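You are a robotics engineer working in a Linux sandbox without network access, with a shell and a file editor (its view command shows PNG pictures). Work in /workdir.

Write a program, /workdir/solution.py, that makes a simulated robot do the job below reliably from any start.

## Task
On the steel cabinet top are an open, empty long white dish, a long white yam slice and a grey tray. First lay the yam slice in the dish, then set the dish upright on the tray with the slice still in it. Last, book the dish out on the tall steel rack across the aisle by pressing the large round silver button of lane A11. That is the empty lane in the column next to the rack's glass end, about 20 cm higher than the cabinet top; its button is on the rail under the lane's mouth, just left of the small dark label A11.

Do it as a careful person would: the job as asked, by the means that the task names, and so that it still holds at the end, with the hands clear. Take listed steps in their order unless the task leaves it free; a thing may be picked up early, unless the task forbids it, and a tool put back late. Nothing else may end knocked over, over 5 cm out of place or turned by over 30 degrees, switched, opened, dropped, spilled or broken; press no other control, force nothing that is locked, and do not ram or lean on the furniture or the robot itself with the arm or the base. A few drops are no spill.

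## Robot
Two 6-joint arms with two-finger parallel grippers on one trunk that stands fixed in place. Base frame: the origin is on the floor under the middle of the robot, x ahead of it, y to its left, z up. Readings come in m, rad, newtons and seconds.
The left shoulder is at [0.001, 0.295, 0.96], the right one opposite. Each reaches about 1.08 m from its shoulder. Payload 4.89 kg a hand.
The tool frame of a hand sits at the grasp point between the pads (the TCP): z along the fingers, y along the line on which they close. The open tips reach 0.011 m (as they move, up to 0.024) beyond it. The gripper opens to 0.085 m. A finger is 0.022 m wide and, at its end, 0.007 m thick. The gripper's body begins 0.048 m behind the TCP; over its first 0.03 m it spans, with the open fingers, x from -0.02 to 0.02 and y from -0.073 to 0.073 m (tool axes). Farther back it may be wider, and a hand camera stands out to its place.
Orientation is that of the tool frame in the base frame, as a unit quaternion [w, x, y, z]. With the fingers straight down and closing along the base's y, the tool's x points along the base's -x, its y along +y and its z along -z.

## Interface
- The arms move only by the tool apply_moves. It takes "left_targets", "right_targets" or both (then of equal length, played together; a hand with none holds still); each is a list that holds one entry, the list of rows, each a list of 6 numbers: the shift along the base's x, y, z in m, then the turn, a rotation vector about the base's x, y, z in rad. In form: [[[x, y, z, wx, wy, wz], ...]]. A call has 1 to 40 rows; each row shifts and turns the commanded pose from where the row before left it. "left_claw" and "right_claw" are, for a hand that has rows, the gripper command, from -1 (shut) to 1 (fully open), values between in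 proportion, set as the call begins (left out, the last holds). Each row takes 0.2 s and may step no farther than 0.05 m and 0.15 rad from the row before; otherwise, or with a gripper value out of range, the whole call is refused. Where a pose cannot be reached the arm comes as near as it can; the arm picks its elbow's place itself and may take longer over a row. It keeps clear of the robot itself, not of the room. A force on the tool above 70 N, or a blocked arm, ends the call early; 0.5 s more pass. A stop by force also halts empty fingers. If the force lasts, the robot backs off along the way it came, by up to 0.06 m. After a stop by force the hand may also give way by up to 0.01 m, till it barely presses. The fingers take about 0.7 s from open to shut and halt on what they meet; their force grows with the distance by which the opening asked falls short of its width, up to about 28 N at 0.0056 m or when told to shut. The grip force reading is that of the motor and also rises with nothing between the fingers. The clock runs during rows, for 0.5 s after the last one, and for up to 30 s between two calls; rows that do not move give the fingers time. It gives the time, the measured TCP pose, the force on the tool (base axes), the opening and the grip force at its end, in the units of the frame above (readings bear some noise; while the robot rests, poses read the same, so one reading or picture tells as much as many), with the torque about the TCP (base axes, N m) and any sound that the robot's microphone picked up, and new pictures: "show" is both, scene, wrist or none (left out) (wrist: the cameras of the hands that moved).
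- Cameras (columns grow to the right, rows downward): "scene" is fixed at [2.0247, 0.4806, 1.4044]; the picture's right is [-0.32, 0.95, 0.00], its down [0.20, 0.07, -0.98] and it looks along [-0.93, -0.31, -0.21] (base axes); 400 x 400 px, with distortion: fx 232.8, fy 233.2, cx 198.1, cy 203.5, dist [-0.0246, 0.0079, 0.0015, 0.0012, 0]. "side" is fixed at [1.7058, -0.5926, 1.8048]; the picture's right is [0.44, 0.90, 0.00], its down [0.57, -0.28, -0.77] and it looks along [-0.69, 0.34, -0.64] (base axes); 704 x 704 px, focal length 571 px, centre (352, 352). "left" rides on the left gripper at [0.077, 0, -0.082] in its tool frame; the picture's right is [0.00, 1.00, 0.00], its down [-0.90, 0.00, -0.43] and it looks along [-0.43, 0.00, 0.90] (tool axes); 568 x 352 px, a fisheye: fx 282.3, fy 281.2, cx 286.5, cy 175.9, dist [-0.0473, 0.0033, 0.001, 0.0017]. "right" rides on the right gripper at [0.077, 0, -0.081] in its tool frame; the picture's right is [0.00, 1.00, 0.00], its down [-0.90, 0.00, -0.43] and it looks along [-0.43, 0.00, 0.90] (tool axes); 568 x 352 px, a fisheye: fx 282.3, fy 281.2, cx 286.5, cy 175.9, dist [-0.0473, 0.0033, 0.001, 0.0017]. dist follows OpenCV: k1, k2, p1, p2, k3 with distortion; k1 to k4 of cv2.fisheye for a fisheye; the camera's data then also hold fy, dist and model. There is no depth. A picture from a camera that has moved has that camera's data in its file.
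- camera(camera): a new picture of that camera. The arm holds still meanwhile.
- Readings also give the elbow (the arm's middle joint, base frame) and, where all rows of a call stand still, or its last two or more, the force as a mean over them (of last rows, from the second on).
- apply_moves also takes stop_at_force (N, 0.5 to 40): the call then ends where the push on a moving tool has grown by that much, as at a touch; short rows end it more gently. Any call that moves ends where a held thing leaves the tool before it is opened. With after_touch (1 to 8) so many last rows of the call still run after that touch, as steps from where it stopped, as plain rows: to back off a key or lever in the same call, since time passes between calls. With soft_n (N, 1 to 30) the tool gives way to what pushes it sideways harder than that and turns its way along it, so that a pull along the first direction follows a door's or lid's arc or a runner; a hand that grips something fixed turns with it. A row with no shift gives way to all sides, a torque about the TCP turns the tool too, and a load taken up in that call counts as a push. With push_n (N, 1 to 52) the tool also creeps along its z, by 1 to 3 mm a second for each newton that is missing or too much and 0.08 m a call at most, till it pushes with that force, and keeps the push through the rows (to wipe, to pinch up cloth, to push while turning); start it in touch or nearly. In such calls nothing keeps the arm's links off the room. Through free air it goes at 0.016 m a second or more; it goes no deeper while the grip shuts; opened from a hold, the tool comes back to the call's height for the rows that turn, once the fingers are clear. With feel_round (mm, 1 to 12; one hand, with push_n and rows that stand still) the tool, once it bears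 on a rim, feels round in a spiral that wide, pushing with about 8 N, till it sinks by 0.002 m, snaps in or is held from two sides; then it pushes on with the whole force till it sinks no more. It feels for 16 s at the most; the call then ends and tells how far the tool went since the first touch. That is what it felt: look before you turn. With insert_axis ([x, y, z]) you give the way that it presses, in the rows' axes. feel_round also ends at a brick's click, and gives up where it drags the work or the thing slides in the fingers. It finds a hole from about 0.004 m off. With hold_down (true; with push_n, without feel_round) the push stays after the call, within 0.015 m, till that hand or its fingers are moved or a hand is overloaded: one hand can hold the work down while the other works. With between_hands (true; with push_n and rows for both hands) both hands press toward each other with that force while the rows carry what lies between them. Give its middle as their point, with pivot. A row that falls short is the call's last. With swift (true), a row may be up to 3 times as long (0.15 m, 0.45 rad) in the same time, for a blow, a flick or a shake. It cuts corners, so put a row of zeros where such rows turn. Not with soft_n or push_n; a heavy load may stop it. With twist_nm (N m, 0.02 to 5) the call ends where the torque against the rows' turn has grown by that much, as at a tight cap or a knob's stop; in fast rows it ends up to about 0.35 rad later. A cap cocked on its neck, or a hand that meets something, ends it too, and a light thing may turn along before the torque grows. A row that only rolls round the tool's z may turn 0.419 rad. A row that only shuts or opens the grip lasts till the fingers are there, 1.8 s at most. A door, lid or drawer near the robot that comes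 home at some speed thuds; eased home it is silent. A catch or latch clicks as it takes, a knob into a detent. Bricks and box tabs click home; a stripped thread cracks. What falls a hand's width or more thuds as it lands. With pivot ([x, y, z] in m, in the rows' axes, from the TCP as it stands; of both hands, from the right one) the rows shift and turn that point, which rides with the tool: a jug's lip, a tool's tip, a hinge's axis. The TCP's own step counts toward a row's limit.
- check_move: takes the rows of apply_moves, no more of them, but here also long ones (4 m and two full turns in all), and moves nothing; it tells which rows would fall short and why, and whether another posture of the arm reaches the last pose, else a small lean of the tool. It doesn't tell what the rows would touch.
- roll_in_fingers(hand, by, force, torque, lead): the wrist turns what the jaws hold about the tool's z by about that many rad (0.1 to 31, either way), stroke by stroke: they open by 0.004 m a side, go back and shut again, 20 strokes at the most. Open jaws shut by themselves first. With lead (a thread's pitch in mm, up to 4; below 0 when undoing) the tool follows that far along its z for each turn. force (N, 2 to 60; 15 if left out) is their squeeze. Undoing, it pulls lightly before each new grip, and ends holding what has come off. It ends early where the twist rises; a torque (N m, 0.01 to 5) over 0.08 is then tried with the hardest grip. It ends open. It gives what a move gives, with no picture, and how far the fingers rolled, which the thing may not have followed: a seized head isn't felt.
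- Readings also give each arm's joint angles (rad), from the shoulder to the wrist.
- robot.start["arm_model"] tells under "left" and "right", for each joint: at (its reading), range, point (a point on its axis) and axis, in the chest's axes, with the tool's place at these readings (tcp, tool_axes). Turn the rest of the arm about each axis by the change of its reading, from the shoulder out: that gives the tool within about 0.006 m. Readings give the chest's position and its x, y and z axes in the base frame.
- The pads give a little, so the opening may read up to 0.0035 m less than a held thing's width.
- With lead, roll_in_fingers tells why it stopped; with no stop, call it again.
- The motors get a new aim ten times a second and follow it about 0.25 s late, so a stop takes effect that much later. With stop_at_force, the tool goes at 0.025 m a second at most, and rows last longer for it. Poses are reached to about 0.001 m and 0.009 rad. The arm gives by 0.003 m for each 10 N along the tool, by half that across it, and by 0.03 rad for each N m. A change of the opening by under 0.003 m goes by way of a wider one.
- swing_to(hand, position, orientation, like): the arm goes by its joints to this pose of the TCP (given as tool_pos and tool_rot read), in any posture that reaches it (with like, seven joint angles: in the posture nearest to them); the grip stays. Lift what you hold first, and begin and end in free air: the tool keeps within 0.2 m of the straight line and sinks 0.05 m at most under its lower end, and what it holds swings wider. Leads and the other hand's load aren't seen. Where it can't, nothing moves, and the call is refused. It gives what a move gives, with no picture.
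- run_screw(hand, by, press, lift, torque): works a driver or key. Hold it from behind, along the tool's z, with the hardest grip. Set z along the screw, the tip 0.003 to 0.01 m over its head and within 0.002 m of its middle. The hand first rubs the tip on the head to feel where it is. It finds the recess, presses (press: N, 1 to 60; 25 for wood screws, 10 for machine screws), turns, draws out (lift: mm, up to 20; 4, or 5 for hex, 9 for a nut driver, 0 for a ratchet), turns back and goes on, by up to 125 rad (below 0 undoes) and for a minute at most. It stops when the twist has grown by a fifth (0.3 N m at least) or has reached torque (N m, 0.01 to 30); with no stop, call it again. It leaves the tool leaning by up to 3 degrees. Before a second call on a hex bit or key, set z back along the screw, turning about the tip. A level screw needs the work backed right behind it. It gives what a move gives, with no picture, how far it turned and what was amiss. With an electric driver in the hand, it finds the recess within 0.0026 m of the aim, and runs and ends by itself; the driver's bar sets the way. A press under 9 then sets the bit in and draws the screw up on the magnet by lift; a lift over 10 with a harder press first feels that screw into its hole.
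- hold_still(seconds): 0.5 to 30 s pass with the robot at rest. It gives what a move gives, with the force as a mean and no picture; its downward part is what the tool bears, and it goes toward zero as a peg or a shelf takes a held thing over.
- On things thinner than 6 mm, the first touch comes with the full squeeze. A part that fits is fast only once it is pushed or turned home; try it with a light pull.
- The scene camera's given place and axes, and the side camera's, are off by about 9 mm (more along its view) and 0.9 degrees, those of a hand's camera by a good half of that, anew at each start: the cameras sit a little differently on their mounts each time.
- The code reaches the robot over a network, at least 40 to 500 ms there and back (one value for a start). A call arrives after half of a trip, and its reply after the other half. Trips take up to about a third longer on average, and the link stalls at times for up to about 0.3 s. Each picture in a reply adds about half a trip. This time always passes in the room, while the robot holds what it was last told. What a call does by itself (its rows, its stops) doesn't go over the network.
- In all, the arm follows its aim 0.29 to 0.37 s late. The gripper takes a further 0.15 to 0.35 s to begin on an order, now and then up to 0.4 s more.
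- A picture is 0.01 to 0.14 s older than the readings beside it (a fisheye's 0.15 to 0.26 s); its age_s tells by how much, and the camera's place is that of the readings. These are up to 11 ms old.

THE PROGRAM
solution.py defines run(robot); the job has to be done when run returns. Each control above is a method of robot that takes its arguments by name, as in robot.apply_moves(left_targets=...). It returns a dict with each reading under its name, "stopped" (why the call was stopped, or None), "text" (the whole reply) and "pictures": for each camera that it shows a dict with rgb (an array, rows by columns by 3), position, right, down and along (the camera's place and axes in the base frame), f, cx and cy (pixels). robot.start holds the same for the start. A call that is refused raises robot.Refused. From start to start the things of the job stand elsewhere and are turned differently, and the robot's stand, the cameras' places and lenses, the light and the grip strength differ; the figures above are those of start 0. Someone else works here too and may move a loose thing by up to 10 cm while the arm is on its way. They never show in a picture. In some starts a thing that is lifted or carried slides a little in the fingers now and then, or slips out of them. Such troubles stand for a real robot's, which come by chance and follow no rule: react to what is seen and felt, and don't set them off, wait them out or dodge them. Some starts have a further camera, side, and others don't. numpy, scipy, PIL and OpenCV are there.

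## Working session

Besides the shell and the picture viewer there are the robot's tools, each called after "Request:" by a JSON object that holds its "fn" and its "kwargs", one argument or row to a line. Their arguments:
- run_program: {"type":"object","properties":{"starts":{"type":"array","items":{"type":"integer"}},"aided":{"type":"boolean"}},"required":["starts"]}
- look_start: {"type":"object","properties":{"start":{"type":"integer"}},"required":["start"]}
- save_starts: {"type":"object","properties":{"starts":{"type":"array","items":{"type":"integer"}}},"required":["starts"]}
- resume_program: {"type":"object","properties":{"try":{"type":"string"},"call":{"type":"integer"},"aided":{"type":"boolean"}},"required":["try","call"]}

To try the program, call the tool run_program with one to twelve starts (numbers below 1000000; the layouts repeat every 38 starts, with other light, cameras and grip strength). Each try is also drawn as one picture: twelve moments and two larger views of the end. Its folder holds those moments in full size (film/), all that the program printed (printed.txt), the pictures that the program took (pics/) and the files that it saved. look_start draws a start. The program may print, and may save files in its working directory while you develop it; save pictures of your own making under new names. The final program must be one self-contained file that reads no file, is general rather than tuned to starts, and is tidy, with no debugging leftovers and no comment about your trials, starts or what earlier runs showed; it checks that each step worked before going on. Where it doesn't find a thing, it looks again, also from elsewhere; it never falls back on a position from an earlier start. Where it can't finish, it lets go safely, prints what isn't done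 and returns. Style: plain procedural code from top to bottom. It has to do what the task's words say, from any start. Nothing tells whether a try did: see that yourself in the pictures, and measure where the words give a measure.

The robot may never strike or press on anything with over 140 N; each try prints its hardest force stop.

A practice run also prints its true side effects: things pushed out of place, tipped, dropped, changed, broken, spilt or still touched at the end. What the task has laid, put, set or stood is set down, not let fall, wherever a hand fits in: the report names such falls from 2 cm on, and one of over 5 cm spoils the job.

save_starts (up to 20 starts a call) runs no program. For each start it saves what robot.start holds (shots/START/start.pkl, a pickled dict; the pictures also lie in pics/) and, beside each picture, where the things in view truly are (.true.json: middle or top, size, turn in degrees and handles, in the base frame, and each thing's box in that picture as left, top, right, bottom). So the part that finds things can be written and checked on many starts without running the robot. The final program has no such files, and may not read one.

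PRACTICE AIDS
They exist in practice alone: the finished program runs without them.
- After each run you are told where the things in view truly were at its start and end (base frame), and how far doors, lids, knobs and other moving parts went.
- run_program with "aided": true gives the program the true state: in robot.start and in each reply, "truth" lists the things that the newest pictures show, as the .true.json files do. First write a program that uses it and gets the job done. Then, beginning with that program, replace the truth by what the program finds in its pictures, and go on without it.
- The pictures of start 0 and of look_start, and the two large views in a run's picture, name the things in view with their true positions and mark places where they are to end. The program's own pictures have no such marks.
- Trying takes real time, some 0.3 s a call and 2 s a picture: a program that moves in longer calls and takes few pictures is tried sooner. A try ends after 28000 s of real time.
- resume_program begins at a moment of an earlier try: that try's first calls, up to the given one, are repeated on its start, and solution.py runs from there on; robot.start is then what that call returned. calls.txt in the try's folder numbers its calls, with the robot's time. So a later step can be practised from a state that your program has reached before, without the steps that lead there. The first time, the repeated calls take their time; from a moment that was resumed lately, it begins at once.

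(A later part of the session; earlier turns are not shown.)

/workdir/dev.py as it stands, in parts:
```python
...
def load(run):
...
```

View /workdir/runs/020_start761/film.png

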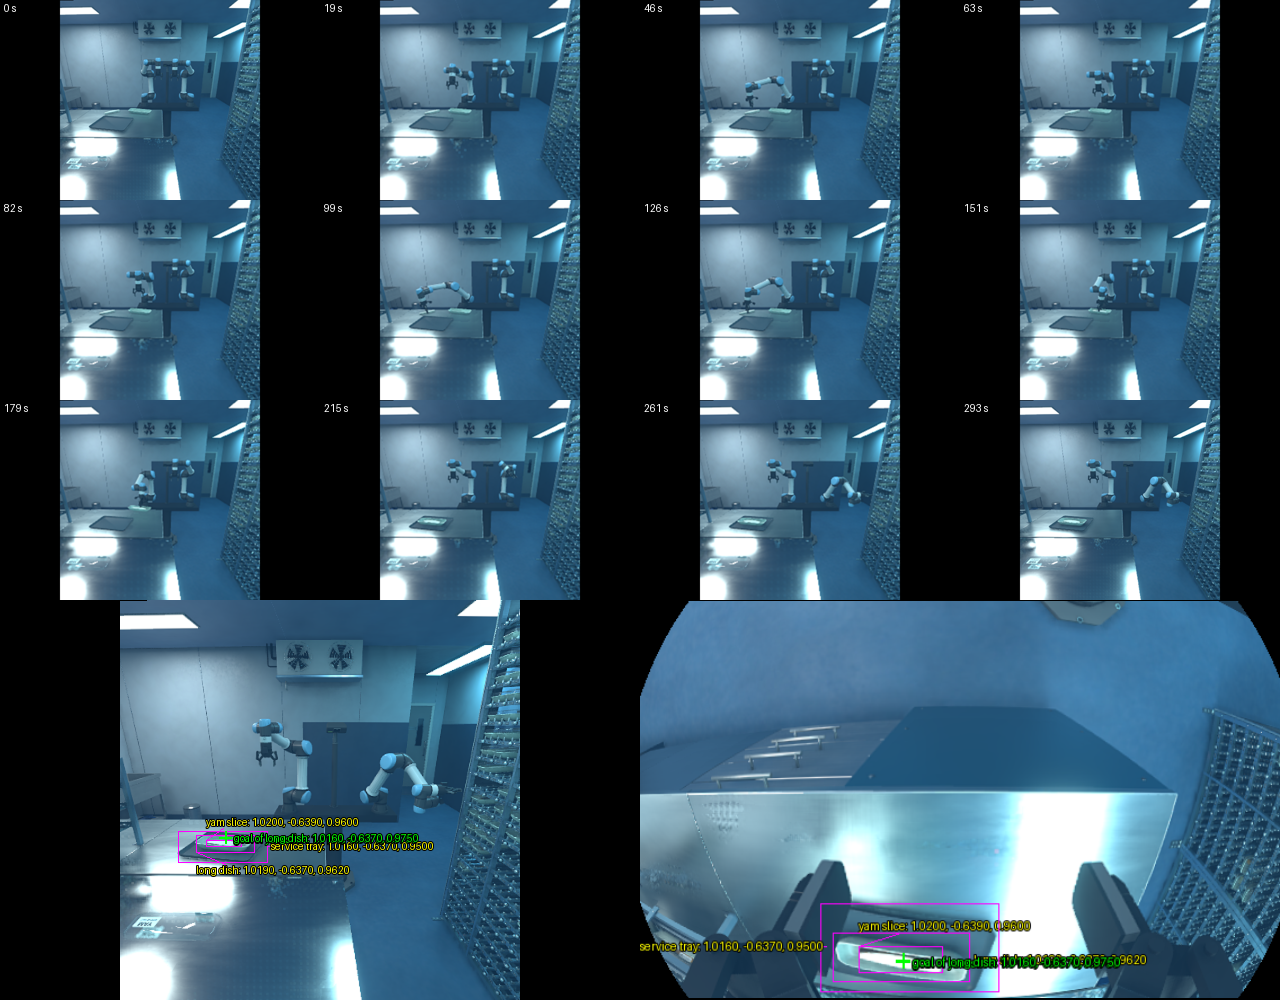

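View /tmp/v761.png

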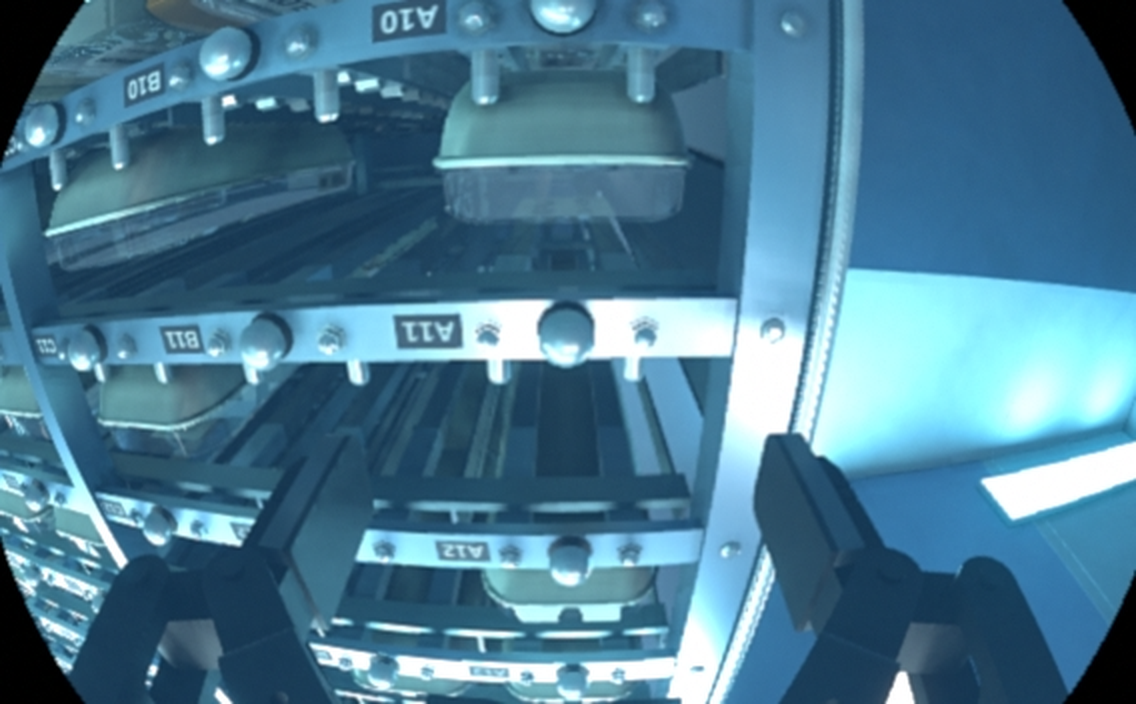

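```bash
cd /workdir && cat runs/020_start761/pics/174_left.json; echo; python3 -c "
import json,numpy as np
r=np.array([0,1.,0]);d=np.array([-0.9,0,-0.43]);d/=np.linalg.norm(d);a=np.cross(r,d)
M=np.c_[r,d,a]
for f,b in (('runs/019_start760/pics/148_left.json',[0.605,0.884,1.149]),('runs/020_start761/pics/174_left.json',[0.605,0.884,1.149])):
    j=json.load(open(f))
    C=np.c_[j['right'],j['down'],j['along']]
    R=C@M.T
    tcp=np.array(j['position'])-R@np.array([0.077,0,-0.082])
    print(f,'tcp',tcp.round(4),'tool z',R[:,2].round(3),'button-tcp',(np.array(b)-tcp).round(4))
"; grep -n "open(\|import " solution.py
```

```text
{"position": [0.6094, 0.7216, 1.0715], "right": [-0.9998, -0.02, 0.0026], "down": [0.0109, -0.4278, 0.9038], "along": [-0.0169, 0.9036, 0.4279], "f": 282.3, "cx": 286.5, "cy": 175.9, "fy": 281.2, "dist": [-0.0473, 0.0033, 0.001, 0.0017], "model": "fisheye", "age_s": 0.235}
runs/019_start760/pics/148_left.json tcp [0.6054 0.8012 1.1486] tool z [-0.016  1.    -0.001] button-tcp [-0.0004  0.0828  0.0004]
runs/020_start761/pics/174_left.json tcp [0.608  0.8039 1.1482] tool z [-0.02   1.    -0.004] button-tcp [-0.003   0.0801  0.0008]
7:import itertools
9:import cv2
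10:import numpy as np
11:from scipy.ndimage import maximum_filter
12:from scipy.spatial.transform import Rotation
```

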